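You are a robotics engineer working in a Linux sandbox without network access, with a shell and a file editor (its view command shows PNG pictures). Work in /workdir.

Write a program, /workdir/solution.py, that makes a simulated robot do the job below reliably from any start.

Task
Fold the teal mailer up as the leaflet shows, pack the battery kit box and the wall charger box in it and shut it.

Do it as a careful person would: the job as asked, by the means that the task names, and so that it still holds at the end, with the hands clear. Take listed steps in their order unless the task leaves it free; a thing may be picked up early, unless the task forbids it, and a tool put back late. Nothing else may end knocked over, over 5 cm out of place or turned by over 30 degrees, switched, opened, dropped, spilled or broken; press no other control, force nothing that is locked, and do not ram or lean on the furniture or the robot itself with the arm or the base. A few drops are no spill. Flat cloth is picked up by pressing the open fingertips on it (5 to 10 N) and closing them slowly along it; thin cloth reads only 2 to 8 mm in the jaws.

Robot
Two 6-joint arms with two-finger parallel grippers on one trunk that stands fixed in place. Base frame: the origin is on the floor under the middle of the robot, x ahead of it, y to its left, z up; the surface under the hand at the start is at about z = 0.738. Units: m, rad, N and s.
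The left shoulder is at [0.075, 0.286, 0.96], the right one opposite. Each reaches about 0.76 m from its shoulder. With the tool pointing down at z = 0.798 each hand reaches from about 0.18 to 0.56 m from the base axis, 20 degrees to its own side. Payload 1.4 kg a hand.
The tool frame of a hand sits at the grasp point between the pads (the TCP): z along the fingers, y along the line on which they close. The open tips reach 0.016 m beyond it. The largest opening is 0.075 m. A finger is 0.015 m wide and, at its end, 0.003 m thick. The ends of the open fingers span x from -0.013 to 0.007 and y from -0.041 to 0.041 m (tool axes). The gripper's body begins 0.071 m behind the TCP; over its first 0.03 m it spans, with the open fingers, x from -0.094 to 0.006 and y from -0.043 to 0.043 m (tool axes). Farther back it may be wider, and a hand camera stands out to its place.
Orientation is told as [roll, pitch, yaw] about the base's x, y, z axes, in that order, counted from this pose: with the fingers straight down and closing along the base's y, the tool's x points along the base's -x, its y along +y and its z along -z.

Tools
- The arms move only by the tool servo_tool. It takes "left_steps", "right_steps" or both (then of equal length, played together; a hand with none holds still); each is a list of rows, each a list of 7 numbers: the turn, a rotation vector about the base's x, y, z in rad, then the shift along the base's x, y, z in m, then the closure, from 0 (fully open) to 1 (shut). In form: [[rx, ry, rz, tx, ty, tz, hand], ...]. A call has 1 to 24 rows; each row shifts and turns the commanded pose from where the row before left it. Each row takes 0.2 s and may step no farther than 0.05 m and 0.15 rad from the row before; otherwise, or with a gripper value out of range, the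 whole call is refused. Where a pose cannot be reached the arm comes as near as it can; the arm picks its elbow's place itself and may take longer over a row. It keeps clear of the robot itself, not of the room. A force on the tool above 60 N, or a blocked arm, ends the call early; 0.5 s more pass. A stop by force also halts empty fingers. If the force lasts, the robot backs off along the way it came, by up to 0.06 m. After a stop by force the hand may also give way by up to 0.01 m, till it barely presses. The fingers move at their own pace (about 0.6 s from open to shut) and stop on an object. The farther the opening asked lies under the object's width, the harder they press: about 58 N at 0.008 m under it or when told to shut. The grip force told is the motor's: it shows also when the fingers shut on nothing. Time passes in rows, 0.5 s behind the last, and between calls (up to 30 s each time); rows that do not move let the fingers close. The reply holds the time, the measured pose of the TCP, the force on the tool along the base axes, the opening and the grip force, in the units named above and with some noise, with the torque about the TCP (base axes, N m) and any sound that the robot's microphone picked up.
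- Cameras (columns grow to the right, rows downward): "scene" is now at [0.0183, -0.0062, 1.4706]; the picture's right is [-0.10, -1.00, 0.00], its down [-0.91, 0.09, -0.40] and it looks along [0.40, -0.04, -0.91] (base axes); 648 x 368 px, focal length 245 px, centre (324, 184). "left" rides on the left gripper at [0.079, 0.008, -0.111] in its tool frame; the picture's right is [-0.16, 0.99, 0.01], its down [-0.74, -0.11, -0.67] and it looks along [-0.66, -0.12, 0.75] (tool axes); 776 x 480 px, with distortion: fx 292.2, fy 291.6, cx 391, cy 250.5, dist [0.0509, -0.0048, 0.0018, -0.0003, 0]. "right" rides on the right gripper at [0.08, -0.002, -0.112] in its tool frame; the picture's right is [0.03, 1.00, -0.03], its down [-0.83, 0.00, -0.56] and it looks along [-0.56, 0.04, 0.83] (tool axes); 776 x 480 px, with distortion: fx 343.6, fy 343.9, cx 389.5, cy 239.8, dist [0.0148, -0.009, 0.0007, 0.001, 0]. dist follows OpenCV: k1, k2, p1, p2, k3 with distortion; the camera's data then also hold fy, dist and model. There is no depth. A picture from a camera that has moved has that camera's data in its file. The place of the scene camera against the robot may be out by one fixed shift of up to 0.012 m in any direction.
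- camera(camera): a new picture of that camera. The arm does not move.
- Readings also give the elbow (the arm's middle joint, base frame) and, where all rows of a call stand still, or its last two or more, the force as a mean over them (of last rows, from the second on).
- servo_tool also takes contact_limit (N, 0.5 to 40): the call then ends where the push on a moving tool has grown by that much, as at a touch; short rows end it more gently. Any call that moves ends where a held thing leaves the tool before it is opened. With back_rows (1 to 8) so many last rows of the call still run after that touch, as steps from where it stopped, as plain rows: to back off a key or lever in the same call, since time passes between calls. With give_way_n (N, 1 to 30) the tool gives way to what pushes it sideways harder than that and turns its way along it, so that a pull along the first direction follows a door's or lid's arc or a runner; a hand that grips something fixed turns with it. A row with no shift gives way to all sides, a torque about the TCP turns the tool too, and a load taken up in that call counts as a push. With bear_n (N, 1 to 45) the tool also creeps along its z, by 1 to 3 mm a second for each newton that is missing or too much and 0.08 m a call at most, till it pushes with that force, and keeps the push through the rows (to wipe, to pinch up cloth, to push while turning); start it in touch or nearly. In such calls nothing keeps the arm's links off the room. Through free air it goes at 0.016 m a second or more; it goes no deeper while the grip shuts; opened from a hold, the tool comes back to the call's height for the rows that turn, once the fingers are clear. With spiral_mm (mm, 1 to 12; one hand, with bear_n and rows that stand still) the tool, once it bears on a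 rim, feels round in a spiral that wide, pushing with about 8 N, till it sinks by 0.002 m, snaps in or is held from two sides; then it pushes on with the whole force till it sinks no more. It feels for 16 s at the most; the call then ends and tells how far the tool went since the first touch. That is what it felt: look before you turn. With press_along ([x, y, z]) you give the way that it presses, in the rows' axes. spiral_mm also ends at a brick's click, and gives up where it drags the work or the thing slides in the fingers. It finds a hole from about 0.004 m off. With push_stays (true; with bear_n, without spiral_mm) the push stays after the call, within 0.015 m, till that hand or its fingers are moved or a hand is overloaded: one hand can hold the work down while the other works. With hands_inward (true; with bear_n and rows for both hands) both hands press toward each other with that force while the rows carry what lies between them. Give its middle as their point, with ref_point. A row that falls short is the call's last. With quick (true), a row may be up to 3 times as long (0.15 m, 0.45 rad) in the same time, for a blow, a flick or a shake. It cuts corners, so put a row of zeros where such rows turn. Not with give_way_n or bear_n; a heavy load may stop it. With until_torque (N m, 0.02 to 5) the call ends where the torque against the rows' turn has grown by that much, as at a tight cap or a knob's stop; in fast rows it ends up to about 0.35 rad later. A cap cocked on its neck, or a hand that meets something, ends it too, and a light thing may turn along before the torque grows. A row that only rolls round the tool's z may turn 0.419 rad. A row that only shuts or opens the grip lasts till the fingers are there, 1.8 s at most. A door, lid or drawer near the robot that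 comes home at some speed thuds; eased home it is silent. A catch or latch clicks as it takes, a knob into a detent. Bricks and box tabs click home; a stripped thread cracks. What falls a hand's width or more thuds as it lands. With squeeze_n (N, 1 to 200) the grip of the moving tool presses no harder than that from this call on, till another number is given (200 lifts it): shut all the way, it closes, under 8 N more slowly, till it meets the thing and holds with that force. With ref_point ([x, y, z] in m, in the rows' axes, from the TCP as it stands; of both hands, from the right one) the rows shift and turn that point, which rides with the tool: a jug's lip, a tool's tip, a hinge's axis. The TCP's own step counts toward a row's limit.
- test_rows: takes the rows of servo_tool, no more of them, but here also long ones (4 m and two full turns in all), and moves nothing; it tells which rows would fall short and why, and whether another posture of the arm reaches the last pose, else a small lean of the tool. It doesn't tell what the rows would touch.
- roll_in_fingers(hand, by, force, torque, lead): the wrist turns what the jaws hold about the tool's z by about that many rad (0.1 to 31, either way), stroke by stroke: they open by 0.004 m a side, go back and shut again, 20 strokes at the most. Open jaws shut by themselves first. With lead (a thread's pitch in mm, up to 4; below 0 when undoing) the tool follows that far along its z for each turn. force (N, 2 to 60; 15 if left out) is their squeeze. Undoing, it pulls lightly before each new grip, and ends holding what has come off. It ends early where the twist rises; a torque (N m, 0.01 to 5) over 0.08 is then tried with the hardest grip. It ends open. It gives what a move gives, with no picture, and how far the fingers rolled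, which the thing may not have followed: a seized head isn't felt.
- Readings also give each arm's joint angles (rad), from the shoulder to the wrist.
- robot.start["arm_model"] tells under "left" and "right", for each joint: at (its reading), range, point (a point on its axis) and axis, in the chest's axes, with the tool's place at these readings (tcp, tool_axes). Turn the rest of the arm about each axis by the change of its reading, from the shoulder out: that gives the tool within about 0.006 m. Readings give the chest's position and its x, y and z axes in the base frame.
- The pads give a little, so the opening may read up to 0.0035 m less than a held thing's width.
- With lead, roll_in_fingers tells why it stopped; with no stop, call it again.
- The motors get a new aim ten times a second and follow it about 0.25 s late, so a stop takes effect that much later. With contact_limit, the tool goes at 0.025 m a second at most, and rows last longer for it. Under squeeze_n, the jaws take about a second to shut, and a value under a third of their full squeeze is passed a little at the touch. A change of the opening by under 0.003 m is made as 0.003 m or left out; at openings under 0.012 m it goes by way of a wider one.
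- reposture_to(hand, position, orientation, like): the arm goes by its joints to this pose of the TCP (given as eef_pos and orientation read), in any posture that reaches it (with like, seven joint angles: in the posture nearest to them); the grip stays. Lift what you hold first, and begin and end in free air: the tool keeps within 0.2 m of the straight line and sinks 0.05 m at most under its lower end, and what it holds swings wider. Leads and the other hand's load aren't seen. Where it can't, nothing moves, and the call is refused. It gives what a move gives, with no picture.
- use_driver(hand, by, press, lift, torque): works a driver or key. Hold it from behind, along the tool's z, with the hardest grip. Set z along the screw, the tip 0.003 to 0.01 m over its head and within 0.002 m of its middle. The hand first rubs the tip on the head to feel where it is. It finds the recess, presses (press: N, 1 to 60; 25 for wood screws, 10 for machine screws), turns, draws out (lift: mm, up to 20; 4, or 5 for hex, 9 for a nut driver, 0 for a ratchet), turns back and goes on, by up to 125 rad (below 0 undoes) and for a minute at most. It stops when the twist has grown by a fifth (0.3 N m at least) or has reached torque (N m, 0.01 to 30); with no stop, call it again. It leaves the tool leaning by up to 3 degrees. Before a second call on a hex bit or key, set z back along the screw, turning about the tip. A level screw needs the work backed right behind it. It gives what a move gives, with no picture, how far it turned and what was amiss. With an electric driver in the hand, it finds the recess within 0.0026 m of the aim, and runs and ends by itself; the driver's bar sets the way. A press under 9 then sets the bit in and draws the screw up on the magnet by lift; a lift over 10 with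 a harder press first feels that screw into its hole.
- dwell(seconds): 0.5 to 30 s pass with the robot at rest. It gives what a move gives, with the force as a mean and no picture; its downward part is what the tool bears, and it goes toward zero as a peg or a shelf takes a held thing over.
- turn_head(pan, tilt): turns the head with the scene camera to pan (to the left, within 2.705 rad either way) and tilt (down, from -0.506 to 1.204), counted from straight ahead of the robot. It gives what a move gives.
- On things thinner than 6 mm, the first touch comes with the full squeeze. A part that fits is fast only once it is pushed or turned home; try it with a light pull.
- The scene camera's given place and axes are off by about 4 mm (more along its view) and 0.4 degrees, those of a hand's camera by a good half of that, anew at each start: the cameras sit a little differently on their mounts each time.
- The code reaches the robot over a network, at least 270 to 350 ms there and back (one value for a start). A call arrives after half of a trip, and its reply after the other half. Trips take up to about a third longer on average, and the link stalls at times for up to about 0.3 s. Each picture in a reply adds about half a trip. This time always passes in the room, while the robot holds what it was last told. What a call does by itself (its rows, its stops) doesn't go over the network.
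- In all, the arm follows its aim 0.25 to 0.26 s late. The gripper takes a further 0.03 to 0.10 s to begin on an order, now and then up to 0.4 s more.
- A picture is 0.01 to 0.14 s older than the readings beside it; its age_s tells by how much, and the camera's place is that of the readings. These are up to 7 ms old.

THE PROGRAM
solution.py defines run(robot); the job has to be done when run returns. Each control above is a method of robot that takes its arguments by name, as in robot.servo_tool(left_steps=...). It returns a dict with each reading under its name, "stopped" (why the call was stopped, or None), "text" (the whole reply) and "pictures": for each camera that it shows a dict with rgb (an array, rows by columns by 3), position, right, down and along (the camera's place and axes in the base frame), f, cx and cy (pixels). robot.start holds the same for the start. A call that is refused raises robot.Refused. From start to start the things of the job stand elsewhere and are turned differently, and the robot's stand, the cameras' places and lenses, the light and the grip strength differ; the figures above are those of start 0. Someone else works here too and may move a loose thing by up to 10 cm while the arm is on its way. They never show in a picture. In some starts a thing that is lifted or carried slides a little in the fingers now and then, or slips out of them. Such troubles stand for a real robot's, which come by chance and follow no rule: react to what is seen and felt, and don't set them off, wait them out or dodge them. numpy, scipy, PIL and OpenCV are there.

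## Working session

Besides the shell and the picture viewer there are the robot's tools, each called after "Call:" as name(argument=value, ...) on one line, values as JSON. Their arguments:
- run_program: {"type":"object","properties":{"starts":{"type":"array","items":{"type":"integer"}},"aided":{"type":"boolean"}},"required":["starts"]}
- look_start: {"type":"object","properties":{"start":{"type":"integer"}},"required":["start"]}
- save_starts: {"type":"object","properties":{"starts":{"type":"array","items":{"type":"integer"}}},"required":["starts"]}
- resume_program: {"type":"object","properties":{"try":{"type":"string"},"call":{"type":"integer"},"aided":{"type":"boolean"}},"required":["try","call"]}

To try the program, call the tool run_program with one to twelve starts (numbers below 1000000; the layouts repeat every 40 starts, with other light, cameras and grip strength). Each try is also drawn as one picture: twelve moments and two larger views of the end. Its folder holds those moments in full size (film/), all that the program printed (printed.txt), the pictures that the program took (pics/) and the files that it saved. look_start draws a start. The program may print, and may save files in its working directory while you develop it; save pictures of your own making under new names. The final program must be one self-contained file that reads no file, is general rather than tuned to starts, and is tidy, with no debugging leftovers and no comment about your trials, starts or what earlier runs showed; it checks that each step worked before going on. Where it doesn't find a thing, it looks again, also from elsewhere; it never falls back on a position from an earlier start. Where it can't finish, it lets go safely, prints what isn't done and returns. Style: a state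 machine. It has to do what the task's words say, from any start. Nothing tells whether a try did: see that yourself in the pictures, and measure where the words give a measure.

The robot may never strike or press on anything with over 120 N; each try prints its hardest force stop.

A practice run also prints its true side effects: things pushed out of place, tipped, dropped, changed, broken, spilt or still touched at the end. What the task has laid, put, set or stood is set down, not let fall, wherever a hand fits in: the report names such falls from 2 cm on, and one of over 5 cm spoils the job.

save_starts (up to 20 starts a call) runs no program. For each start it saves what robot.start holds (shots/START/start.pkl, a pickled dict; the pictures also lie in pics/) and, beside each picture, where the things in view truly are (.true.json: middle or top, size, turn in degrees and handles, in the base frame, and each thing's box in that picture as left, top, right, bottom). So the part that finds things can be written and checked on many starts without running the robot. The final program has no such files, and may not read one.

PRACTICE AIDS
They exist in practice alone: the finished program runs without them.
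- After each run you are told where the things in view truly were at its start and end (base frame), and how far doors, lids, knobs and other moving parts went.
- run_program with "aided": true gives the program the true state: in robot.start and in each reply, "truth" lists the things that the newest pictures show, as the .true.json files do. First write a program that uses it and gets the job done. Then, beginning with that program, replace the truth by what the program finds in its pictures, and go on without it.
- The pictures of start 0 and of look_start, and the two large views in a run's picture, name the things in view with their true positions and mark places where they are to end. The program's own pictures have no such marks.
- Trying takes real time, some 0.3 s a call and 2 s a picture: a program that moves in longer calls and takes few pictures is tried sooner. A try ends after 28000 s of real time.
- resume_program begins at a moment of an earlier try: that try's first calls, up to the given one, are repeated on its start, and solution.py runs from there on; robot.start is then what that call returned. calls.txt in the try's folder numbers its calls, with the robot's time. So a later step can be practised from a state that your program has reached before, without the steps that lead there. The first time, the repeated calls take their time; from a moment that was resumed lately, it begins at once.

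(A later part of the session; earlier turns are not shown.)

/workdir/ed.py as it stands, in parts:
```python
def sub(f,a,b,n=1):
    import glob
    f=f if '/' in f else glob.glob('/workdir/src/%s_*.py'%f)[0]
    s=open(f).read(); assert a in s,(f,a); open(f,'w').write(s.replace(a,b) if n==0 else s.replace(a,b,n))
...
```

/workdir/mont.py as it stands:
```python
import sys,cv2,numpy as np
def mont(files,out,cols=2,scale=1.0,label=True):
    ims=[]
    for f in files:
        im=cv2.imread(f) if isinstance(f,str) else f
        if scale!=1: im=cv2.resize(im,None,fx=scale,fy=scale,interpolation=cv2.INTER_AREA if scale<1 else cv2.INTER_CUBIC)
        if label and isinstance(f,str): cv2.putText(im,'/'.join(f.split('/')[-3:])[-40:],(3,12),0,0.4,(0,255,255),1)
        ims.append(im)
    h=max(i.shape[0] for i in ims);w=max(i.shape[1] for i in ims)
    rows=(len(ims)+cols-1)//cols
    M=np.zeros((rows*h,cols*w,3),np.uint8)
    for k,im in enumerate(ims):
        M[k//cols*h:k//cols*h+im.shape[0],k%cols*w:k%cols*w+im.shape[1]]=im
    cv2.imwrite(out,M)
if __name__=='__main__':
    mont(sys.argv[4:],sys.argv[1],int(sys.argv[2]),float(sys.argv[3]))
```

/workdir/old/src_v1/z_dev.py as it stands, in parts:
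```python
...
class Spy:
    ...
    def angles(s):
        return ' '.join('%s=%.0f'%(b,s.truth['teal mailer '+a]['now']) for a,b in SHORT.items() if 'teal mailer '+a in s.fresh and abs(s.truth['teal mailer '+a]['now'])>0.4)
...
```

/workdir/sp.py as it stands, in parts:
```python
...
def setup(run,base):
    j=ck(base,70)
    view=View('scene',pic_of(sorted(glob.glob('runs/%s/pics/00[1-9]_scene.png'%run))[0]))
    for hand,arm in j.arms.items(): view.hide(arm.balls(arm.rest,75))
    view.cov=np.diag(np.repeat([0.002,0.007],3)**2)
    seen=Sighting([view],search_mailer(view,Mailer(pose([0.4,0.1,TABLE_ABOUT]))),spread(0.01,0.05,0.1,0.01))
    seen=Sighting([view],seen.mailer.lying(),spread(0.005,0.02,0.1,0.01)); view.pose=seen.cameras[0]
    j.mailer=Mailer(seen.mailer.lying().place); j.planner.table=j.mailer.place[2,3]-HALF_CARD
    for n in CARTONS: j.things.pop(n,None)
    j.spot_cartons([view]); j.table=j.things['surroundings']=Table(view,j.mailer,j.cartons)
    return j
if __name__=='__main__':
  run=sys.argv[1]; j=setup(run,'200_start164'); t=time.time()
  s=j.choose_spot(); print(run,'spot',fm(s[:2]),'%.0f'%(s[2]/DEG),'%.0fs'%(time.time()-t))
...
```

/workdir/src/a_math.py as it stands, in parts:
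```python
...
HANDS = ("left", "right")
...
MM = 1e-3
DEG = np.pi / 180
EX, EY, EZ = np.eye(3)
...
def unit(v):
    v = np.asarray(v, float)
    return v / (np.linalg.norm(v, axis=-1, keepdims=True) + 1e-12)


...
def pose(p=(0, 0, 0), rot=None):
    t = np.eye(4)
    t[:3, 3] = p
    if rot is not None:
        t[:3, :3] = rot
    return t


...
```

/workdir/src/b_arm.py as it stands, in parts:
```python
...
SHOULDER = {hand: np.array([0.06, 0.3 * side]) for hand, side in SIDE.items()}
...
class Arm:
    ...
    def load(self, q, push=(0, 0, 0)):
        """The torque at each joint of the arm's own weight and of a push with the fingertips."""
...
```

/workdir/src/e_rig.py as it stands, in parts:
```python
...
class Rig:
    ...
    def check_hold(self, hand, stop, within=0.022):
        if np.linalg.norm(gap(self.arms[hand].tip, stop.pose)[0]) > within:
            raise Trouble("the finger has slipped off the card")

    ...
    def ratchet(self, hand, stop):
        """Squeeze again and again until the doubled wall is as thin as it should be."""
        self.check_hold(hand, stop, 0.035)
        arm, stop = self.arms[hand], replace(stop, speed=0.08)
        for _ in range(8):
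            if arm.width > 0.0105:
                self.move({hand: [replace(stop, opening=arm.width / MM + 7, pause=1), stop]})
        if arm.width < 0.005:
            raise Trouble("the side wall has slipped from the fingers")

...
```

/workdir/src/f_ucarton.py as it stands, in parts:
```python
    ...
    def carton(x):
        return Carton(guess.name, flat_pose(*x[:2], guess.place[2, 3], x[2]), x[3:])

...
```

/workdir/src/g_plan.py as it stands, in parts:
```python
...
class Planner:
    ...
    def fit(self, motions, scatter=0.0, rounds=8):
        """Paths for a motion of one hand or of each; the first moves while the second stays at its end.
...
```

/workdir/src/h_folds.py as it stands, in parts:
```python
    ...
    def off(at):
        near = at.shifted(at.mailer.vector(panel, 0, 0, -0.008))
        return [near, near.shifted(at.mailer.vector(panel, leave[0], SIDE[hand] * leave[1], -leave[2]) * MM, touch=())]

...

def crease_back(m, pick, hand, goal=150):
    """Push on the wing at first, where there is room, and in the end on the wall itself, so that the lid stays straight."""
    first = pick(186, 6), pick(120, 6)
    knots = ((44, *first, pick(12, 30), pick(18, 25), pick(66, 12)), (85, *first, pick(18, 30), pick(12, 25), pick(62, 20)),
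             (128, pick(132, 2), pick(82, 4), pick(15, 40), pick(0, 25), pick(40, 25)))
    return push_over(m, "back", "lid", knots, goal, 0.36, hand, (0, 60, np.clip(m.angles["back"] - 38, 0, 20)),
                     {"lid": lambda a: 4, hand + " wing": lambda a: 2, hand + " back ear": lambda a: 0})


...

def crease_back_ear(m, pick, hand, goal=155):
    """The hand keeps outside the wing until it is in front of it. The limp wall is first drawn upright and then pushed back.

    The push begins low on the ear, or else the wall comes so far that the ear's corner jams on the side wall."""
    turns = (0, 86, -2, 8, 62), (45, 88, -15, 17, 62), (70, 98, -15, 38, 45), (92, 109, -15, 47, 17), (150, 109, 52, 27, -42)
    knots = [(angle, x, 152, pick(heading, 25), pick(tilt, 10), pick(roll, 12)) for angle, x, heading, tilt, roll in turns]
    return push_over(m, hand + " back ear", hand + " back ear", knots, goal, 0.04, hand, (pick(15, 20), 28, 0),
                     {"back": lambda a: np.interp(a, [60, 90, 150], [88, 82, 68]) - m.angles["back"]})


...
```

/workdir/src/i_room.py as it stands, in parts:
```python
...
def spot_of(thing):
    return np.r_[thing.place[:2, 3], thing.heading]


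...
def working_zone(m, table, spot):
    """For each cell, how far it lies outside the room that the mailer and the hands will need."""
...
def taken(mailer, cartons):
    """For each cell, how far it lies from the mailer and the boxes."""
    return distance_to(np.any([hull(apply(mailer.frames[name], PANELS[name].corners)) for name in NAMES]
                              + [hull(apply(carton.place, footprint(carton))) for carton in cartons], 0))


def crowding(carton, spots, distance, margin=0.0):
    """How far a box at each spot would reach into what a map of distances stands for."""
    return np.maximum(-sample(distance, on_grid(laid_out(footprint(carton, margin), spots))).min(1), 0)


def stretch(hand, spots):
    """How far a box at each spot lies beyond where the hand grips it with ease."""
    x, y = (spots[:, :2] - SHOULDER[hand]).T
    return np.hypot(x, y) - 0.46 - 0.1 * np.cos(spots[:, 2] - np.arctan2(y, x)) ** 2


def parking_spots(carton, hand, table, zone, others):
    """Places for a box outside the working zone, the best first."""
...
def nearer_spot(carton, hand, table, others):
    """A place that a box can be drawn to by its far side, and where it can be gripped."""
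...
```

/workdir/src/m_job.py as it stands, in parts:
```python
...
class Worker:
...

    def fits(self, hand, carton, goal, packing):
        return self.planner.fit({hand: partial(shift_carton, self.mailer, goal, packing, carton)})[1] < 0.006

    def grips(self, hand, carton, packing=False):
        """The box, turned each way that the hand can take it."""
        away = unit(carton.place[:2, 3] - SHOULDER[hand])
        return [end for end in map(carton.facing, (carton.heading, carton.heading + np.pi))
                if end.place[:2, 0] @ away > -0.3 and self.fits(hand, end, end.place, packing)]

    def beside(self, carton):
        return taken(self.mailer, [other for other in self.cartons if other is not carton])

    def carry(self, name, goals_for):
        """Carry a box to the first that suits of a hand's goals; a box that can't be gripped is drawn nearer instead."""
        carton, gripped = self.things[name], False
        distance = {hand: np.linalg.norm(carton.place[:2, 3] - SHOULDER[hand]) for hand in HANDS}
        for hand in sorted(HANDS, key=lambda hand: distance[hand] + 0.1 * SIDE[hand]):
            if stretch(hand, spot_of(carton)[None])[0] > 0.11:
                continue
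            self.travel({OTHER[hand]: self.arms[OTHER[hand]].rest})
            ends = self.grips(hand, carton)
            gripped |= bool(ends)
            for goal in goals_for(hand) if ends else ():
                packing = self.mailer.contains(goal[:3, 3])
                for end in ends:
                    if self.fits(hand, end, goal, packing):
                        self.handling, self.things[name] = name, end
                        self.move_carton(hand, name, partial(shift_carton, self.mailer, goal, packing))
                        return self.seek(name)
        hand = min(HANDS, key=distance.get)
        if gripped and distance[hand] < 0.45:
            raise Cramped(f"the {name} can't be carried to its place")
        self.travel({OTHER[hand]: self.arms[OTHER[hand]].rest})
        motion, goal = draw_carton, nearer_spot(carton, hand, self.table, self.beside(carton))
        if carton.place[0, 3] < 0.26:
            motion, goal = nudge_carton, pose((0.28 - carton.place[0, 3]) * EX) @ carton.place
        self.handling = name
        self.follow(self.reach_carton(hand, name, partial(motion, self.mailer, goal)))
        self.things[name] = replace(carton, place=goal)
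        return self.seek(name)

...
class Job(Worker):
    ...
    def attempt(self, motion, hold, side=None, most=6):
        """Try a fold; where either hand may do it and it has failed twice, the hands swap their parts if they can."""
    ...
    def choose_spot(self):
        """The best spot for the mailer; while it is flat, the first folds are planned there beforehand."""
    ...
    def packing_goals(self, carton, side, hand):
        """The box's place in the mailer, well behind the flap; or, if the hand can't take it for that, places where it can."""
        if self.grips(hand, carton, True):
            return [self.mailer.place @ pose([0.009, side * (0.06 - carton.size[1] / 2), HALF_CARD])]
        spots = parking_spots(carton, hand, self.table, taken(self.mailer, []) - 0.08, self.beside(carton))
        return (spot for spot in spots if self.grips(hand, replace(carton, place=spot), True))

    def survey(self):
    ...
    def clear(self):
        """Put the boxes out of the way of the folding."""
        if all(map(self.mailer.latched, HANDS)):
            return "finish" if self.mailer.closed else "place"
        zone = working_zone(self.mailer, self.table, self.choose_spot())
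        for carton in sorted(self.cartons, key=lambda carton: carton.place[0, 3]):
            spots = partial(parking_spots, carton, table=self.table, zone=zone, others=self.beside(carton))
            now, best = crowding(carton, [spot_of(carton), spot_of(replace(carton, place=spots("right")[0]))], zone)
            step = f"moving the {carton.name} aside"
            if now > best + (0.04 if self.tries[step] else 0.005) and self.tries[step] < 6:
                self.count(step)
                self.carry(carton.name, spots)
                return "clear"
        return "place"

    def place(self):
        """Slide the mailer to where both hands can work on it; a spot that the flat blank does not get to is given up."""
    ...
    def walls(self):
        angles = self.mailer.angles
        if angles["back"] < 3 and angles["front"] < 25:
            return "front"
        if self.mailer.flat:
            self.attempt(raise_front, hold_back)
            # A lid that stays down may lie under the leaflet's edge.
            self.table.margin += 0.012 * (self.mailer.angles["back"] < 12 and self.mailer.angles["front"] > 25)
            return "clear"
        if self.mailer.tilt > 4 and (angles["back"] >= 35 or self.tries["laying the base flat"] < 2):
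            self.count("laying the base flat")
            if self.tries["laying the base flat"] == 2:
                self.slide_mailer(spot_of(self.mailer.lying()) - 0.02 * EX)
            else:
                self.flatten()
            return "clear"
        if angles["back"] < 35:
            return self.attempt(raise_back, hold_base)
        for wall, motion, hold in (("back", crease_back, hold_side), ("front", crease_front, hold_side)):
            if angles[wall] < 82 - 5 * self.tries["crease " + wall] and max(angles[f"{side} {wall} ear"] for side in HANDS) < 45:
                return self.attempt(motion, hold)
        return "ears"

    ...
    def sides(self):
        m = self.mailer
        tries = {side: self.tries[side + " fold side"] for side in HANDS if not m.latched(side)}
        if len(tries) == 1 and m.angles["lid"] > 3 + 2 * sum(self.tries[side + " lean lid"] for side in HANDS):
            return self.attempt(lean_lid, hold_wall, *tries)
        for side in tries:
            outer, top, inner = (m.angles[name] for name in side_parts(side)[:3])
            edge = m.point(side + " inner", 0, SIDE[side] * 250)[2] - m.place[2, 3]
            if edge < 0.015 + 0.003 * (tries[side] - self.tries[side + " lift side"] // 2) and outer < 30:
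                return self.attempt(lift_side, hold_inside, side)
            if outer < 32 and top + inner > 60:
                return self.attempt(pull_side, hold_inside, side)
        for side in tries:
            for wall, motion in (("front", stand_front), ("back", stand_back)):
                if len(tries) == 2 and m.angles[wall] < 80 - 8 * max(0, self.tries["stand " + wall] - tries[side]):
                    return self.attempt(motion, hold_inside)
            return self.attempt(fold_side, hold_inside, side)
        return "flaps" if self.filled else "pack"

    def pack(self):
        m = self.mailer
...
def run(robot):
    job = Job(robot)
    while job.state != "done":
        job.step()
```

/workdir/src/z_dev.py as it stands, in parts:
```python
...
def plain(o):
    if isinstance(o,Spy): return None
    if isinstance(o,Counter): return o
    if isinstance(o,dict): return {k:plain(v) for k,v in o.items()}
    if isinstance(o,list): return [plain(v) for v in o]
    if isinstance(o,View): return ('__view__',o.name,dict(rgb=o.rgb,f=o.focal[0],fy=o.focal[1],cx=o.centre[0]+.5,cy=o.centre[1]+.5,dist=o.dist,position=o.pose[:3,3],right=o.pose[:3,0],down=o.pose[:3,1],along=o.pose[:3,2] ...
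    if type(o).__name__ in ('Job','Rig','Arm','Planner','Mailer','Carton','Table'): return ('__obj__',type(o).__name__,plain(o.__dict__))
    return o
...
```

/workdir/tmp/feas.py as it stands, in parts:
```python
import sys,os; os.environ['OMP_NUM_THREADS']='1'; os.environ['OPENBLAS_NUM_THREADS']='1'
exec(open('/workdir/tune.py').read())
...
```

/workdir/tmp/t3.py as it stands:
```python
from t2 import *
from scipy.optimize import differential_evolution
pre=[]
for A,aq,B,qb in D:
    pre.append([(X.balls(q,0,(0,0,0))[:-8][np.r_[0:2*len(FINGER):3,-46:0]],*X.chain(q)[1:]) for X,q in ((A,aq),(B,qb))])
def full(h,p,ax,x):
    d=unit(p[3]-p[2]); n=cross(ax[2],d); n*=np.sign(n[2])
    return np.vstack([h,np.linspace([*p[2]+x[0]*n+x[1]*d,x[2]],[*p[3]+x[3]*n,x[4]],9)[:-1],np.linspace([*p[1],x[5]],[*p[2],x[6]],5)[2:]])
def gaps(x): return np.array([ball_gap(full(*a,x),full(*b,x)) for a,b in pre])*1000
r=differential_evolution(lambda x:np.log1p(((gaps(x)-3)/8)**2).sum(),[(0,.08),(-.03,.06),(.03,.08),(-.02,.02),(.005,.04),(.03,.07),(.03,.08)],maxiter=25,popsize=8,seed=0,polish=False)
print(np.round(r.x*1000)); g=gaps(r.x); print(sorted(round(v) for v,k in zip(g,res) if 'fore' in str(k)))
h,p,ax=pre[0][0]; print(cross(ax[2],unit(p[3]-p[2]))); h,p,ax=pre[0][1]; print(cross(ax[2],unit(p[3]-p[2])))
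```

```bash
cd /workdir && cat > cby.py <<'E'
import sys,glob,re
for d in sorted(glob.glob('runs/1[6-9]*')+glob.glob('runs/20[0-3]*')):
    try: L=open(d+'/log.txt').read().split('\n')
    except: continue
    if L[0].startswith('resumed'): continue
    out=[]
    for i,l in enumerate(L):
        m=re.search(r'PLAN (crease_back|crease_back_ear|stand_back|fold_side) (\w)',l)
        if m:
            j=next((k for k in range(i+1,len(L)) if ' saw ' in L[k]),None)
            if j is None: continue
            got=' '.join(re.findall(r'(?<!\w)(?:B|[lr]BE)=\S+',L[j]))
            res=' '.join(L[i+1:j])
            out.append({'crease_back':'cb','crease_back_ear':'ce','stand_back':'sb','fold_side':'FS'}[m[1]]+m[2]+':'+(got if m[1]!='fold_side' else ('ok' if 'click' in res else 'FAIL')))
    if out: print(d[5:].replace('_start','.'),' | '.join(out)[:230])
E
python3 cby.py | tail -75
```

```text
161.32 cbr:B=78 | cbr:B=83 | cel:B=64 lBE=84 | cer:rBE=80 | sbl:B=85 | FSl:ok | FSr:ok
161.34 cbr:B=88 lBE=-33 rBE=-33 | cel:B=79 lBE=90 | cer:B=62 rBE=80 | sbl:B=89 | FSl:ok | FSr:ok
161.38 cbr:B=75 | cbr:B=85 lBE=-2(-12) rBE=-3(-12) | cel:B=65 lBE=79 | cer:rBE=79 | sbl:B=90 | FSl:ok | FSr:ok
161.54 cbr:B=79 | cbr:B=85 rBE=-1(-8) | cel:B=63 lBE=80 | cer:rBE=77 | sbr:B=87 | FSl:ok | FSr:ok
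161.80 cbr:B=70 lBE=-2(-8) | cbr:B=88 lBE=-16 rBE=-16 | cel:B=72 lBE=83 | cer:B=66 rBE=85 | sbl:B=89 | FSl:ok | FSr:ok
161.81 cbr:B=78 lBE=-1(-11) rBE=-1(-11) | cbr:B=84 lBE=-3(-12) rBE=-2(-12) | cel:B=68 lBE=87 | cer:B=65 rBE=80 | sbl:B=87 | FSl:ok | FSr:ok
161.90 cbr:B=75 rBE=-0(-7) | cbr:B=85 lBE=-11 rBE=-2(-10) | cel:B=65 lBE=80 | cer:B=61 rBE=83 | sbl:B=86 | FSl:ok | FSr:ok
161.98 cbl:B=70 lBE=-12 rBE=-12 | cbr:B=83 | cel:B=68 lBE=82 | cer:B=62 rBE=83 | sbl:B=84 | FSl:ok | FSr:ok
162.102 cbr:B=82 | cbr: | cel:B=63 lBE=81 | cer:rBE=77 | sbl:B=84 | FSl:ok | FSr:ok
162.82 cbr:B=82 lBE=-8 rBE=-3(-8) | cel:B=62 lBE=78 | cer:rBE=82 | sbr:B=84 | FSl:ok | FSr:ok
162.83 cbr:B=82 | cbr: | cel:B=62 lBE=79 | cer:rBE=79 | sbl:B=84 | FSl:ok | FSr:ok
162.84 cbr:B=81 | cbr: | cel:B=64 lBE=85 | cer:rBE=83 | sbr:B=86 | FSl:ok | FSr:ok
162.85 cbr:B=73 | cbr:B=84 | cel:B=64 lBE=82 | cer:rBE=81 | sbr:B=86 | FSl:ok | FSr:ok
162.86 cbr:B=80 lBE=-1(-8) | cbr: | cel:B=63 lBE=82 | cer:rBE=80 | sbr:B=86 | FSl:ok | FSr:ok
162.87 cbr:B=82 | cbr: | cel:B=62 lBE=81 | cer:rBE=79 | sbr:B=85 | FSl:ok | FSr:ok
162.88 cbl:B=81 | cbr: | cel:lBE=-0 | cel:B=62 lBE=79 | cer:rBE=78 | sbr:B=85 | FSl:ok | FSr:ok
162.89 cbr:B=82 | cbr: | cel:B=62 lBE=79 | cer:B=71 rBE=21(15) | cer:B=61 rBE=81 | sbr:B=84 | FSl:ok | FSr:ok
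162.99 cbr:B=81 | cbr:B=58 | cbr:B=84
180.114 cbr:B=82 | cbr: | cel:B=66 lBE=81 | cer:rBE=79 | sbl:B=88 | FSl:ok | FSr:ok
180.124 cbr:B=83 lBE=-10 rBE=-3(-10) | cel:B=66 lBE=81 | cer:rBE=80 | sbl:B=84 | FSl:ok | FSr:ok
180.139 cbr:B=80 | cbr:B=56 | cbl:B=88 lBE=-8 | cel:B=66 lBE=80 | cer:B=64 rBE=78 | sbr:B=63 | FSl:FAIL | sbl:B=88 lBE=80(90) | FSl:ok | FSr:FAIL | FSr:FAIL | FSr:FAIL | FSr:FAIL
180.91 cbr:B=81 | cbr:B=57 | cbl:B=86 | cel:B=66 lBE=84 | cer:rBE=85 | sbr:B=87 | FSl:ok | FSr:FAIL | FSr:FAIL | FSr:FAIL | FSr:FAIL | FSr:FAIL
180.92 cbr:B=81 | cbr: | cel:B=62 lBE=79 | cer:rBE=77 | sbl:B=84 | FSl:ok | FSr:FAIL | FSr:ok
180.93 cbr:B=82 rBE=-1(-8) | cbr: | cel:B=64 lBE=84 | cer:B=72 rBE=18 | cer:B=64 rBE=84 | sbr:B=85 | FSl:ok | FSr:ok
180.94 cbr:B=80 | cbr: | cbr:B=81 | cbr:B=81
180.95 cbr:B=79 | cbr: | cbr: | cel:B=61 lBE=83 | cer:rBE=79 | sbl:B=81 | FSl:ok | FSr:ok
180.96 cbr:B=81 | cbr: | cel:B=64 lBE=78 | cer:rBE=6(0) | cer:rBE=81 | sbl:B=86 | FSl:ok | FSr:FAIL | FSr:ok
180.97 cbr:B=79 | cbr:B=84 | cel:B=63 lBE=84 | cer:rBE=6(3) | cer:rBE=13 | cer:B=61 rBE=78 | sbr:B=85 | FSl:ok | FSr:ok
186.140 cbr:B=77 lBE=-3 | cbr:B=89 rBE=-11 | cel:B=68 lBE=83 | cer:B=66 rBE=81 | sbr:B=88 | FSl:ok | FSr:ok
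186.141 cbl:B=82 lBE=-2(-9) rBE=-1(-9) | cel:B=65 lBE=80 | cer:B=76 rBE=14 | cer:B=64 rBE=81 | sbr:B=84 | FSl:ok | FSr:ok
186.144 cbr:B=83 lBE=-11 rBE=-1(-11) | cel:B=67 lBE=85 | cer:B=64 rBE=79 | sbl:B=85 | FSl:ok | FSr:ok
186.145 cbr:B=81 lBE=-1(-10) rBE=-1(-10) | cel:B=66 lBE=85 rBE=-4(-10) | cer:B=60 rBE=80 | sbr:B=84 | FSl:ok | FSr:ok
186.146 cbl:B=83 lBE=-3(-11) rBE=-10 | cel:B=67 lBE=84 | cer:B=76 rBE=17 | cer:B=63 rBE=80 | sbl:B=84 | FSl:ok | FSr:ok
186.147 cbr:B=80 | cel:B=59 lBE=82 | cer:B=69 rBE=15 | cer:B=60 rBE=80 | sbr:B=81 | FSl:ok | FSr:ok
186.148 cbr:B=81 lBE=-1(-8) rBE=-1(-8) | cel:B=61 lBE=79 | cer:rBE=79 | sbr:B=83 | FSl:ok | FSr:ok
186.149 cbr:B=83 lBE=-10 rBE=-10 | cel:B=66 lBE=80 | cer:B=64 rBE=80 | sbr:B=84 | FSl:ok | FSr:ok
186.150 cbl:B=78 lBE=-2(-8) rBE=-1(-8) | cel:B=59 lBE=78 | cer:B=56 rBE=41 | cer:rBE=81 | sbr:B=80 | FSl:ok | FSr:ok
186.151 cbr:B=82 | cel:B=60 lBE=81 | cer:B=70 rBE=21(16) | cer:B=59 rBE=80(76) | sbl:B=82 | FSl:ok | FSr:ok
186.153 cbr:B=83 lBE=-9 rBE=-2(-9) | cel:B=63 lBE=80 | cer:rBE=80 | sbr:B=84 | FSl:ok | FSr:ok
195.120 cbr:B=77 | cel:B=58 lBE=80 | cer:rBE=77 | sbr:B=79 | FSl:ok | FSr:ok
195.121 cbr:B=84 lBE=-13 rBE=-15 | cel:B=69 lBE=82 | cer:B=61 rBE=79 | sbr:B=86 | FSl:ok | FSr:ok
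195.130 cbr:B=78 lBE=-11 rBE=-2(-12) | cbl:B=86 rBE=-9(-13) | cel:B=69 lBE=85 | cer: | cer:B=64 rBE=84 | sbl:B=88 | FSl:ok | FSr:ok
195.134 cbr:B=84 | cel:B=61 lBE=79 | cer:rBE=80 | sbl:B=83 | FSl:ok | FSr:ok
195.142 cbr:B=77 rBE=-1(-8) | cel:B=58 lBE=82 | cer:rBE=77 | sbr:B=79 | FSl:ok | FSr:ok
195.152 cbl:B=81 lBE=-1(-8) rBE=-1(-8) | cel:B=61 lBE=79 | cer:rBE=79 | sbr:B=83 | FSl:ok | FSr:ok
195.154 cbr:B=81 | cel:B=61 lBE=66 | cel:lBE=86 | cer:rBE=81 | sbr:B=69 | sbl:B=82 | FSl:ok | FSr:ok
195.155 cbr:B=80 rBE=-1(-7) | cel:B=60 lBE=78 | cer:rBE=77 | sbl:B=82 | FSl:FAIL | sbl:B=82 | FSl:ok | FSr:FAIL | FSr:ok
195.156 cbl:B=82 lBE=1(-10) rBE=1(-11) | cel:B=64 lBE=81 rBE=-3(-11) | cer:B=60 rBE=83 | sbl:B=85 | FSl:FAIL | FSl:ok | FSr:ok
195.157 cbr:B=79 | cel:B=59 lBE=81 | cer:rBE=78 | sbr:B=80 | FSl:FAIL | sbl: | FSl:FAIL | sbr: | FSl:FAIL | sbl: | FSl:ok | FSr:ok
195.158 cbr:B=80 | cel:B=61 lBE=79 | cer:rBE=79 | sbr:B=80 | FSl:FAIL | sbl: | FSl:FAIL | sbr:B=81 | FSl:FAIL | sbl: | FSl:ok | FSr:ok
195.159 cbr:B=77 | cbr:B=85 lBE=-1(-7) | cel:B=66 lBE=85(82) | cer:rBE=79 | sbr:B=87 | FSl:ok | FSr:ok
200.160 cbl:B=80 lBE=-13 rBE=-1(-12) | cel:B=65 lBE=81 | cer:B=58 rBE=79 | sbr:B=81 | FSl:ok | FSr:ok
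200.161 cbr:B=71 rBE=0(-6) | cbr:B=84 lBE=-2(-12) rBE=-0(-12) | cel:B=78 lBE=-13 rBE=-2(-12) | cel:B=64 lBE=83 rBE=-4(-12) | cer:B=63 rBE=80 | sbl:B=87 | FSl:ok | FSr:ok
200.162 cbr:B=78 | cel:B=58 lBE=78 | cer:rBE=30 | cer:rBE=82 | sbl:B=79 | FSl:FAIL | sbl: | FSl:ok | FSr:ok
200.163 cbr:B=80 lBE=-1(-9) rBE=0(-9) | cel:B=60 lBE=82 | cer:rBE=83 | sbl:B=82 | FSl:ok | FSr:ok
200.164 cbr:B=80 | cel:B=60 lBE=81 | cer:B=71 rBE=23 | cer:B=60 rBE=79 | sbl:B=82 | FSl:ok | FSr:ok
200.165 cbl:B=81 lBE=-10 rBE=-2(-10) | cel:B=61 lBE=78 | cer:rBE=78 | sbr:B=83 | FSl:ok | FSr:ok
200.166 cbr:B=79 lBE=-1(-9) rBE=-2(-9) | cel:B=63 lBE=80 | cer:B=60 rBE=79 | sbl:B=81 | FSl:ok | FSr:ok
200.167 cbr:B=78 | cel:B=59 lBE=79 | cer:rBE=76 | sbr:B=80 | FSl:FAIL | sbr:B=80 | FSl:ok | FSr:ok
200.168 cbr:B=81 lBE=-4 rBE=-3(-6) | cel:B=61 lBE=79 | cer:rBE=80 | sbr:B=83 | FSl:ok | FSr:ok
200.169 cbr:B=73 lBE=-2(-9) rBE=-1(-9) | cbr:B=84 lBE=-11 rBE=-6(-11) | cel:B=68 lBE=86 | cer:B=65 rBE=84 | sbr:B=85 | FSl:ok | FSr:ok
200.170 cbr:B=80 rBE=-2(-8) | cel:B=61 lBE=79 rBE=-8 | cer:B=70 rBE=8 | cer:rBE=18 | cer:B=60 rBE=83 | sbl:B=83 | FSl:ok | FSr:ok
200.171 cbr:B=79 rBE=-1(-8) | cel:B=60 lBE=80 | cer:rBE=83 | sbr:B=80 | FSl:ok | FSr:ok
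```

```bash
cd /workdir && time python3 t3.py | head -50; ls runs/206_start203 runs/206_start203/film; cat lib.py; grep -n "CARTONS\b" src/d_blank.py src/a_math.py | head; grep -n "DECK" src/*.py | head
```

```text
[('battery kit box', '322,-163', -21), ('wall charger box', '500,-220', -33)] 421,118 -41.361388965055795
0.24 -0.38 90 False -0.41 12 r[6]R3@2 D12@2
0.24 -0.38 -90 False 0.41 13 r[4]D12@2
0.24 -0.38 90 True -0.41 17 r[26]R16@2 D12@2
0.24 -0.38 -90 True 0.41 12 r[39]R6@2 D11@2
0.235 -0.38 85 False -0.33 12 r[-25]R3@2 D11@2
0.235 -0.38 -95 False 0.33 17 r[43]R4@2 D17@2 O3@2
0.235 -0.38 85 True -0.33 26 r[26]R13@2 D26@2
0.235 -0.38 -95 True 0.33 18 r[40]R4@2 D18@2
0.276 -0.378 80 False -0.17 21 r[15]O21@2
0.276 -0.378 -100 False 0.17 21 r[15]O20@2
0.276 -0.378 80 True -0.17 21 r[27]R3@2 O21@2
0.276 -0.378 -100 True 0.17 20 r[33]O20@2
0.276 -0.378 90 False -0.34 22 r[10]O22@2
0.276 -0.378 -90 False 0.34 21 r[15]O21@2
0.276 -0.378 90 True -0.34 23 r[26]R11@2 O22@2
0.276 -0.378 -90 True 0.34 20 r[33]O19@2
0.276 -0.378 60 False 0.18 19 r[39]O19@2
0.276 -0.378 -120 False -0.18 22 r[15]O21@2
0.276 -0.378 60 True 0.18 19 r[33]O19@2
0.276 -0.378 -120 True -0.18 22 r[27]O22@2
0.276 -0.378 30 False 0.64 15 r[6]O14@2
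0.276 -0.378 -150 False -0.64 15 r[7]R14@0 D7@2 O14@2
0.276 -0.378 30 True 0.64 52 r[40]R9@2 D52@0 O12@2
0.276 -0.378 -150 True -0.64 27 r[26]R26@0 O15@2
0.276 -0.378 0 False 0.94 1 r[-2]
0.276 -0.378 180 False -0.94 39 r[-5]R38@0 D9@2
0.276 -0.378 0 True 0.94 126 r[33]R15@2 D125@1
0.276 -0.378 180 True -0.94 48 r[27]R48@0
0.276 -0.378 -45 False 0.91 6 r[5]O6@2
0.276 -0.378 135 False -0.91 38 r[3]R37@2 D13@2
0.276 -0.378 -45 True 0.91 51 r[26]R9@2 D50@2
0.276 -0.378 135 True -0.91 46 r[27]R46@2 O6@2
0.276 -0.3 80 False 0.17 0 r[1]
0.276 -0.3 -100 False -0.17 0 r[15]
0.276 -0.3 80 True 0.17 3 r[29]
0.276 -0.3 -100 True -0.17 2 r[26]
0.276 -0.25 80 False 0.39 1 r[15]
0.276 -0.25 -100 False -0.39 1 r[9]
0.276 -0.25 80 True 0.39 2 r[29]
0.276 -0.25 -100 True -0.39 13 r[26]R13@2
runs/206_start203:
calls.txt
film
film.png
pics
printed.txt
solution.py

runs/206_start203/film:
00_0s.png
01_530s.png
02_962s.png
03_1233s.png
04_1476s.png
05_1554s.png
06_1648s.png
07_1689s.png
08_1721s.png
09_1764s.png
10_1811s.png
11_1855s.png
import glob
for _f in sorted(glob.glob('/workdir/src/[a-z]_*.py')): exec(compile(open(_f).read(),_f,'exec'))
from mont import mont
import json
def pic_of(f):
    p=json.load(open(f.replace('.png','.json'))); p['rgb']=cv2.imread(f)[...,::-1].copy(); return p
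import sys
class Fix:
    def __init__(s,v): s.v=list(v); s.values=[]
    def __call__(s,a,b): return s.v.pop(0)
src/d_blank.py:141:CARTONS = {"battery kit box": (0.104, 0.052, 0.018), "wall charger box": (0.082, 0.046, 0.026)}
src/b_arm.py:35:DECK = np.array([[-0.2, -0.45, 0.795], [0.15, 0.45, 0.855]])
src/b_arm.py:61:    return min(block_gap(balls[:-14], *DECK), ball_gap(balls[:-14:2], POSTS))
src/i_room.py:43:        room = np.minimum(room, laid_out(outline_points(Mailer(np.eye(4))), spots)[..., 0].min(1) - DECK[1, 0] - 0.008)
real	0m4.882s
user	0m5.274s
sys	0m0.060s
```

View /workdir/tmp/m.png

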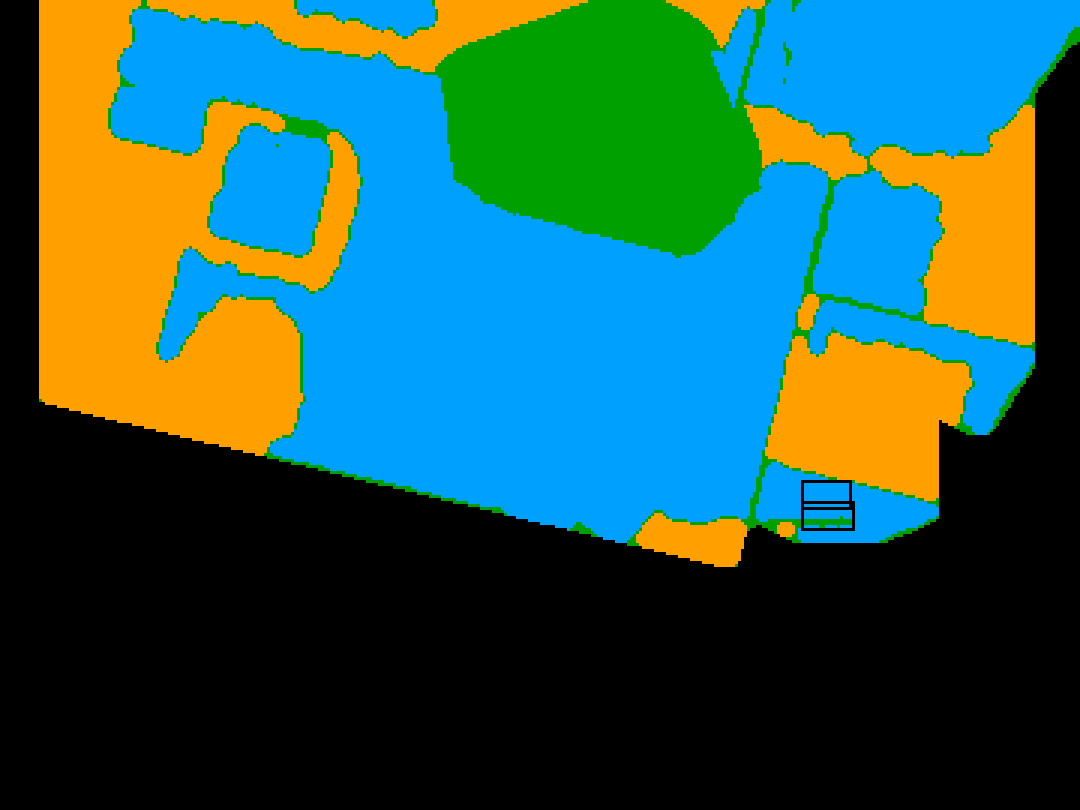

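```bash
cd /workdir && cat runs/206_start203/printed.txt | head -40; python3 mont.py tmp/m.png 2 1 runs/206_start203/film/0[1-4]*.png; ls runs/206_start203/pics | wc -l
```

```text
In state front: the finger has slipped off the card
In state sides: the finger has slipped off the card
In state sides: the finger has slipped off the card
In state pack: there is no room for a motion
In state pack: there is no room for a motion
In state pack: there is no room for a motion
In state pack: there is no room for a motion
In state pack: there is no room for a motion
In state pack: there is no room for a motion
In state pack: there is no room for a motion
Not done: packing the wall charger box did not work, so the mailer is not folded, packed and shut.
472
```

View /workdir/tmp/m.png

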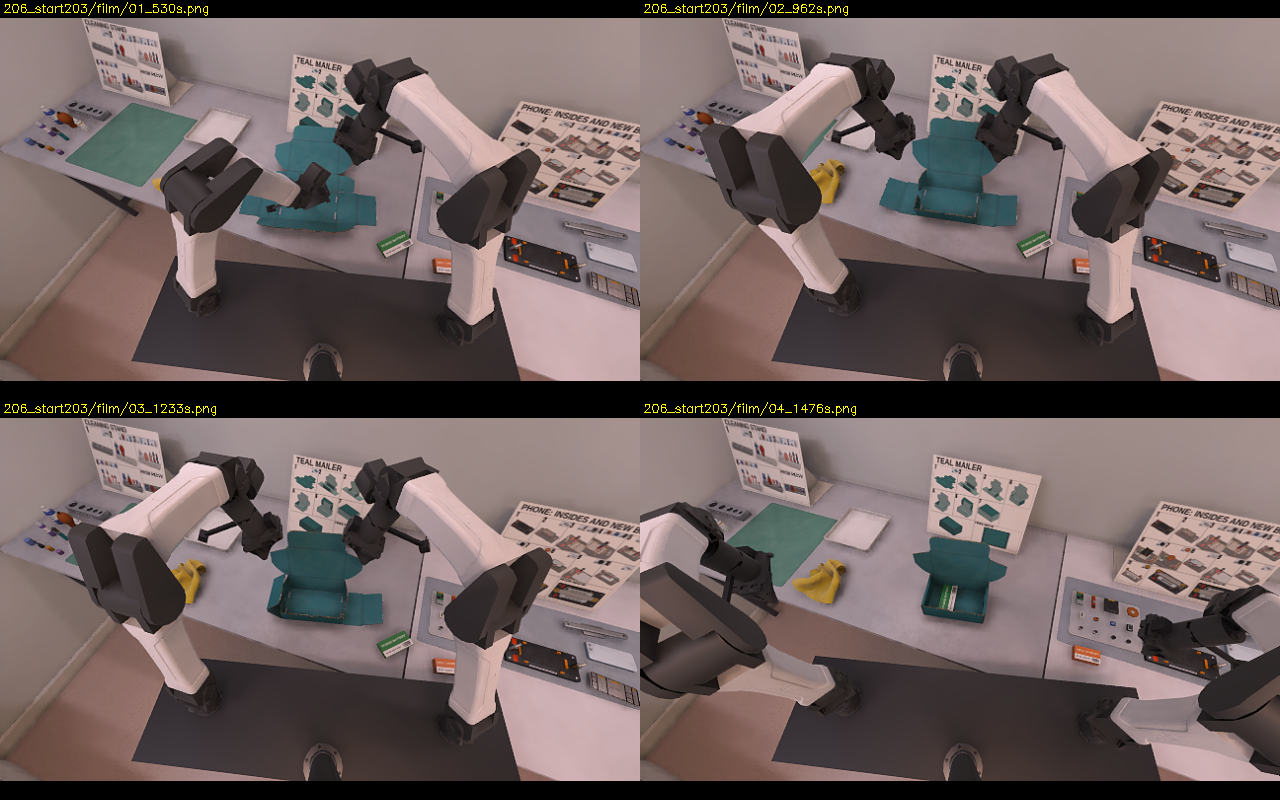

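```bash
cd /workdir && cat ed.py && cp -r src src_bak_v3 && python3 - <<'E'
from ed import sub,cut
sub('h','def crease_back(m, pick, hand, goal=150):','def crease_back(m, pick, hand, goal=155):')
sub('h','def crease_back_ear(m, pick, hand, goal=155):','def crease_back_ear(m, pick, hand, goal=160):')
sub('e','''        self.check_hold(hand, stop, 0.035)
''','''        self.check_hold(hand, stop, 0.05)
''')
sub('m','''        for wall, motion, hold in (("back", crease_back, hold_side), ("front", crease_front, hold_side)):
            if angles[wall] < 82 - 5 * self.tries["crease " + wall] and max(angles[f"{side} {wall} ear"] for side in HANDS) < 45:
                return self.attempt(motion, hold)
''','''        # A side wall jams on the ear of a wall that leans outwards.
        for wall, motion, least in (("back", crease_back, 86), ("front", crease_front, 82)):
            if angles[wall] < least - 5 * self.tries["crease " + wall] and max(angles[f"{side} {wall} ear"] for side in HANDS) < 45:
                return self.attempt(motion, hold_side)
''')
sub('m','''        for side in tries:
            for wall, motion in (("front", stand_front), ("back", stand_back)):
                if len(tries) == 2 and m.angles[wall] < 80 - 8 * max(0, self.tries["stand " + wall] - tries[side]):
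                    return self.attempt(motion, hold_inside)
            return self.attempt(fold_side, hold_inside, side)
        return "flaps" if self.filled else "pack"
''','''        for wall, motion in (("front", stand_front), ("back", stand_back)):
            if len(tries) == 2 and m.angles[wall] < 80 - 8 * max(0, self.tries["stand " + wall] - sum(tries.values())):
                return self.attempt(motion, hold_inside, most=14)
        if tries:
            return self.attempt(fold_side, hold_inside, min(tries, key=lambda side: tries[side] // 2), most=8)
        return "flaps" if self.filled else "pack"
''')
sub('m','''    def fits(self, hand, carton, goal, packing):
        return self.planner.fit({hand: partial(shift_carton, self.mailer, goal, packing, carton)})[1] < 0.006

    def grips(self, hand, carton, packing=False):
        """The box, turned each way that the hand can take it."""
        away = unit(carton.place[:2, 3] - SHOULDER[hand])
        return [end for end in map(carton.facing, (carton.heading, carton.heading + np.pi))
                if end.place[:2, 0] @ away > -0.3 and self.fits(hand, end, end.place, packing)]
''','''    def fits(self, hand, motion, *figures):
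        return self.planner.fit({hand: partial(motion, self.mailer, *figures)})[1] < 0.006

    def grips(self, hand, carton, packing=False):
        """The box, turned each way that the hand can take it."""
        away = unit(carton.place[:2, 3] - SHOULDER[hand])
        return [end for end in map(carton.facing, (carton.heading, carton.heading + np.pi))
                if end.place[:2, 0] @ away > -0.3 and self.fits(hand, shift_carton, end.place, packing, end)]

    def parking_goals(self, carton, zone, packing, hand):
        """Places outside a zone where the hand can take the box up again, even if it comes to lie a little off."""
        return (spot for spot in parking_spots(carton, hand, self.table, zone, self.beside(carton))
                if all(self.grips(hand, replace(carton, place=pose(off * EX) @ spot), packing) for off in (-0.005, 0.005)))

    def shove(self, hand, carton):
        """A motion and its goal for a box that can't be gripped: a push out of a tight spot, or else a pull from afar."""
        for goal in freer_spots(carton, self.table, self.beside(carton)):
            if self.grips(hand, replace(carton, place=goal)) and self.fits(hand, nudge_carton, goal, carton):
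                return nudge_carton, goal
        return draw_carton, nearer_spot(carton, hand, self.table, self.beside(carton))
''')
sub('m','''                    if self.fits(hand, end, goal, packing):''','''                    if self.fits(hand, shift_carton, goal, packing, end):''')
sub('m','''        motion, goal = draw_carton, nearer_spot(carton, hand, self.table, self.beside(carton))
        if carton.place[0, 3] < 0.26:
            motion, goal = nudge_carton, pose((0.28 - carton.place[0, 3]) * EX) @ carton.place
''','''        motion, goal = self.shove(hand, carton)
''')
sub('m','''        spots = parking_spots(carton, hand, self.table, taken(self.mailer, []) - 0.08, self.beside(carton))
        return (spot for spot in spots if self.grips(hand, replace(carton, place=spot), True))
''','''        return self.parking_goals(carton, taken(self.mailer, []) - 0.08, True, hand)
''')
sub('m','''            spots = partial(parking_spots, carton, table=self.table, zone=zone, others=self.beside(carton))
            now, best = crowding(carton, [spot_of(carton), spot_of(replace(carton, place=spots("right")[0]))], zone)
''','''            aside = parking_spots(carton, "right", self.table, zone, self.beside(carton))[0]
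            now, best = crowding(carton, [spot_of(carton), spot_of(replace(carton, place=aside))], zone)
''')
sub('m','''                self.carry(carton.name, spots)
''','''                self.carry(carton.name, partial(self.parking_goals, carton, zone, False))
''')
open('src/i_room.py','a').write('''

def freer_spots(carton, table, others):
    """Places that a box can be pushed to by one of its sides without meeting anything, the nearest first."""
    room, start = np.min([table.things, table.leaflet, table.rim, others], 0), spot_of(carton)
    moves = [length * carton.place[:3, :3] @ side for length in (0.04, 0.08, 0.12) for side in (EY, -EY, EX, -EX)]
    return [pose(move) @ carton.place for move in moves
            if np.diff(crowding(carton, np.linspace(start, start + move, 6), room)).max() < 0.001]
''')
E
sed -n 136,168p src/d_blank.py
```

```text
def sub(f,a,b,n=1):
    import glob
    f=f if '/' in f else glob.glob('/workdir/src/%s_*.py'%f)[0]
    s=open(f).read(); assert a in s,(f,a); open(f,'w').write(s.replace(a,b) if n==0 else s.replace(a,b,n))
def cut(f,a,b,new=''):
    import glob
    f=f if '/' in f else glob.glob('/workdir/src/%s_*.py'%f)[0]
    s=open(f).read(); i=s.index(a); j=s.index(b,i+1) if b else len(s); open(f,'w').write(s[:i]+new+s[j:])
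    def gaps(self, balls):
        beyond, height = self.locate(balls[:, :3])
        return np.hypot(beyond, np.maximum(np.abs(height) - HALF_CARD, 0)) - balls[:, 3]


CARTONS = {"battery kit box": (0.104, 0.052, 0.018), "wall charger box": (0.082, 0.046, 0.026)}


@dataclass
class Carton:
    """A box to be packed: the pose of the middle of its underside, with x along its length, and its size."""
    name: str
    place: np.ndarray
    size: np.ndarray

    @property
    def heading(self):
        return np.arctan2(self.place[1, 0], self.place[0, 0])

    def points(self, shares):
        return apply(self.place, np.multiply(shares, self.size))

    def facing(self, heading):
        """The same box with its x turned end for end if that is nearer to the heading."""
        return replace(self, place=self.place @ pose(rot=rotv(np.pi * (np.cos(self.heading - heading) < 0) * EZ)))

    def gap(self, balls):
        return block_gap(carry(inv(self.place), balls), self.size * [-0.5, -0.5, 0], self.size * [0.5, 0.5, 1])

    def balls(self):
        radius = self.size[2] / 2
        x, y = self.size[:2] / 2 - 0.7 * radius
        return carry(self.place, np.array([(u, v, radius, radius) for u in np.linspace(-x, x, 6) for v in (-y, 0, y)]))
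```

```bash
cd /workdir && nproc && python3 - <<'E'
from ed import sub
sub('m','''        for goal in freer_spots(carton, self.table, self.beside(carton)):
''','''        near = stretch(hand, spot_of(carton)[None])[0] < -0.02
        for goal in freer_spots(carton, self.table, self.beside(carton)) if near else ():
''')
E
cat > t4.py <<'E'
import os; os.environ['OMP_NUM_THREADS']=os.environ['OPENBLAS_NUM_THREADS']='1'
from sp import *
from multiprocessing import Pool
cv2.setNumThreads(1)
def one(run):
    f='tmp/j_%s.pkl'%run
    if os.path.exists(f): j=load(f)
    else:
        j=setup(run,'200_start164')
        if len(j.cartons)<2: return run+' box unseen'
        j.spot=j.choose_spot(); pickle.dump((0,plain(j)),open(f,'wb'))
    for a in j.arms.values(): a.goal_q=a.q=a.rest
    zone=working_zone(j.mailer,j.table,j.spot); out=run[9:]; t=time.time()
    for c in sorted(j.cartons,key=lambda c:c.place[0,3]):
        ps=parking_spots(c,'right',j.table,zone,j.beside(c))
        now,best=crowding(c,[spot_of(c),spot_of(replace(c,place=ps[0]))],zone)
        if now<=best+0.005: out+=' | %s stays %s%s'%(c.name[0],fm(c.place[:2,3]),'' if j.grips('right',c) else ' NOGRIP'); continue
        ends=j.grips('right',c); note=''
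        if not ends:
            mo,g=j.shove('right',c); c=j.things[c.name]=replace(c,place=g); ends=j.grips('right',c); note=mo.__name__
        ok=lambda g:any(j.fits('right',shift_carton,g,False,e) for e in ends)
        old=next((g for g in ps if ok(g)),None); new=next((g for g in j.parking_goals(c,zone,False,'right') if ok(g)),None)
        d=lambda g:'None' if g is None else '%s/%.0f c%.0f'%(fm(g[:2,3]),replace(c,place=g).heading/DEG,crowding(c,[spot_of(replace(c,place=g))],zone)[0]/MM)
        out+=' | %s %s %s%s'%(c.name[0],note,d(old),'' if d(old)==d(new) else ' -> '+d(new))
        if new is not None: j.things[c.name]=replace(c,place=new)
    return out+' %.0fs'%(time.time()-t)
runs={}
for d in sorted(glob.glob('runs/20[0-6]_*')):
    if glob.glob(d+'/pics/00[1-9]_scene.png') and not d[5:8] in('202','203'): runs[int(d.split('start')[1])%40]=d[5:]
if __name__=='__main__':
    print(len(runs))
    with Pool(os.cpu_count()) as p:
        for k,r in zip(sorted(runs),p.map(one,[runs[k] for k in sorted(runs)],1)): print(k,r)
E
time python3 t4.py
```

```text
2
40
0 200 | w stays 276,-266 | b  580,-360/0 c0 0s
1 201 | w  380,-320/0 c0 | b  340,-420/0 c0 0s
2 202 | w  400,-380/-90 c0 | b  360,-500/-90 c0 1s
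3 203 | b  300,-220/-60 c41 | w  240,-380/-90 c0 -> 240,-380/0 c0 0s
4 204 | b  380,-320/-90 c0 | w  380,-440/-90 c0 0s
5 205 | b  280,-160/-60 c35 | w  260,-40/90 c45 1s
6 206 | w  360,-360/0 c0 | b  300,-460/-90 c0 0s
7 207 | w  400,-360/0 c0 | b draw_carton 380,-460/-90 c0 1s
8 208 | b  400,-380/-30 c0 | w  300,-280/-60 c0 0s
9 209 | b  360,-360/-30 c0 | w draw_carton 320,-460/-30 c0 0s
10 210 | w  400,-440/0 c0 | b  400,-540/-90 c0 0s
11 211 | b  300,-300/-60 c0 | w  300,-440/-90 c0 0s
12 212 | w  360,-260/0 c0 | b  360,-360/-90 c0 0s
13 173 | b  420,-360/0 c0 | w  380,-460/-90 c0 0s
14 214 | b  320,-260/-60 c0 | w  340,-380/-90 c0 0s
15 175 | b  360,-400/-90 c0 | w  340,-520/-90 c0 0s
16 176 | b  400,-360/-90 c0 | w draw_carton 380,-480/-90 c0 0s
17 217 | b  420,-320/0 c0 | w  400,-420/-90 c0 0s
18 258 | b  340,-420/-90 c0 | w  320,-540/-90 c0 0s
19 219 | w  280,-280/-90 c0 | b  260,-400/-90 c0 0s
20 180 | b  400,-420/0 c1 | w  360,-520/-90 c0 0s
21 181 | w  420,-360/0 c0 | b  380,-460/-90 c0 0s
22 182 | w  360,-260/-30 c0 | b draw_carton 380,-380/-90 c0 0s
23 263 | b  400,-240/0 c1 | w  420,-340/-90 c0 0s
24 184 | b  300,-300/-60 c0 | w  320,-420/-90 c0 0s
25 185 | b  340,-360/-30 c0 | w  300,-560/-90 c0 0s
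26 186 | b  340,-360/0 c0 | w  340,-460/-90 c0 0s
27 187 | w  360,-340/0 c0 | b  300,-420/-30 c0 0s
28 188 | b  380,-400/-30 c0 | w  300,-280/-60 c5 0s
29 189 | b  580,-400/0 c0 | w  260,-320/-90 c0 0s
30 190 | b  420,-360/0 c0 | w draw_carton 380,-460/-90 c0 0s
31 191 | w  300,-320/-90 c0 | b  300,-440/-90 c0 0s
32 192 | w  300,-320/-60 c0 | b  280,-440/-90 c0 0s
33 193 | b  300,-300/-60 c0 | w  300,-420/-90 c0 0s
34 194 | b  360,-260/0 c0 | w  380,-360/-90 c0 0s
35 195 | w  360,-360/-30 c0 | b  340,-460/-30 c0 0s
36 196 | b  300,-420/60 c0 | w  500,-380/0 c4 0s
37 197 | w  420,-340/0 c0 | b draw_carton 400,-440/-90 c0 0s
38 198 | b  360,-400/-90 c0 | w  340,-520/-90 c0 0s
39 199 | w  320,-280/-60 c0 | b  360,-480/-90 c0 0s
real	3m11.354s
user	6m12.582s
sys	0m3.898s
```

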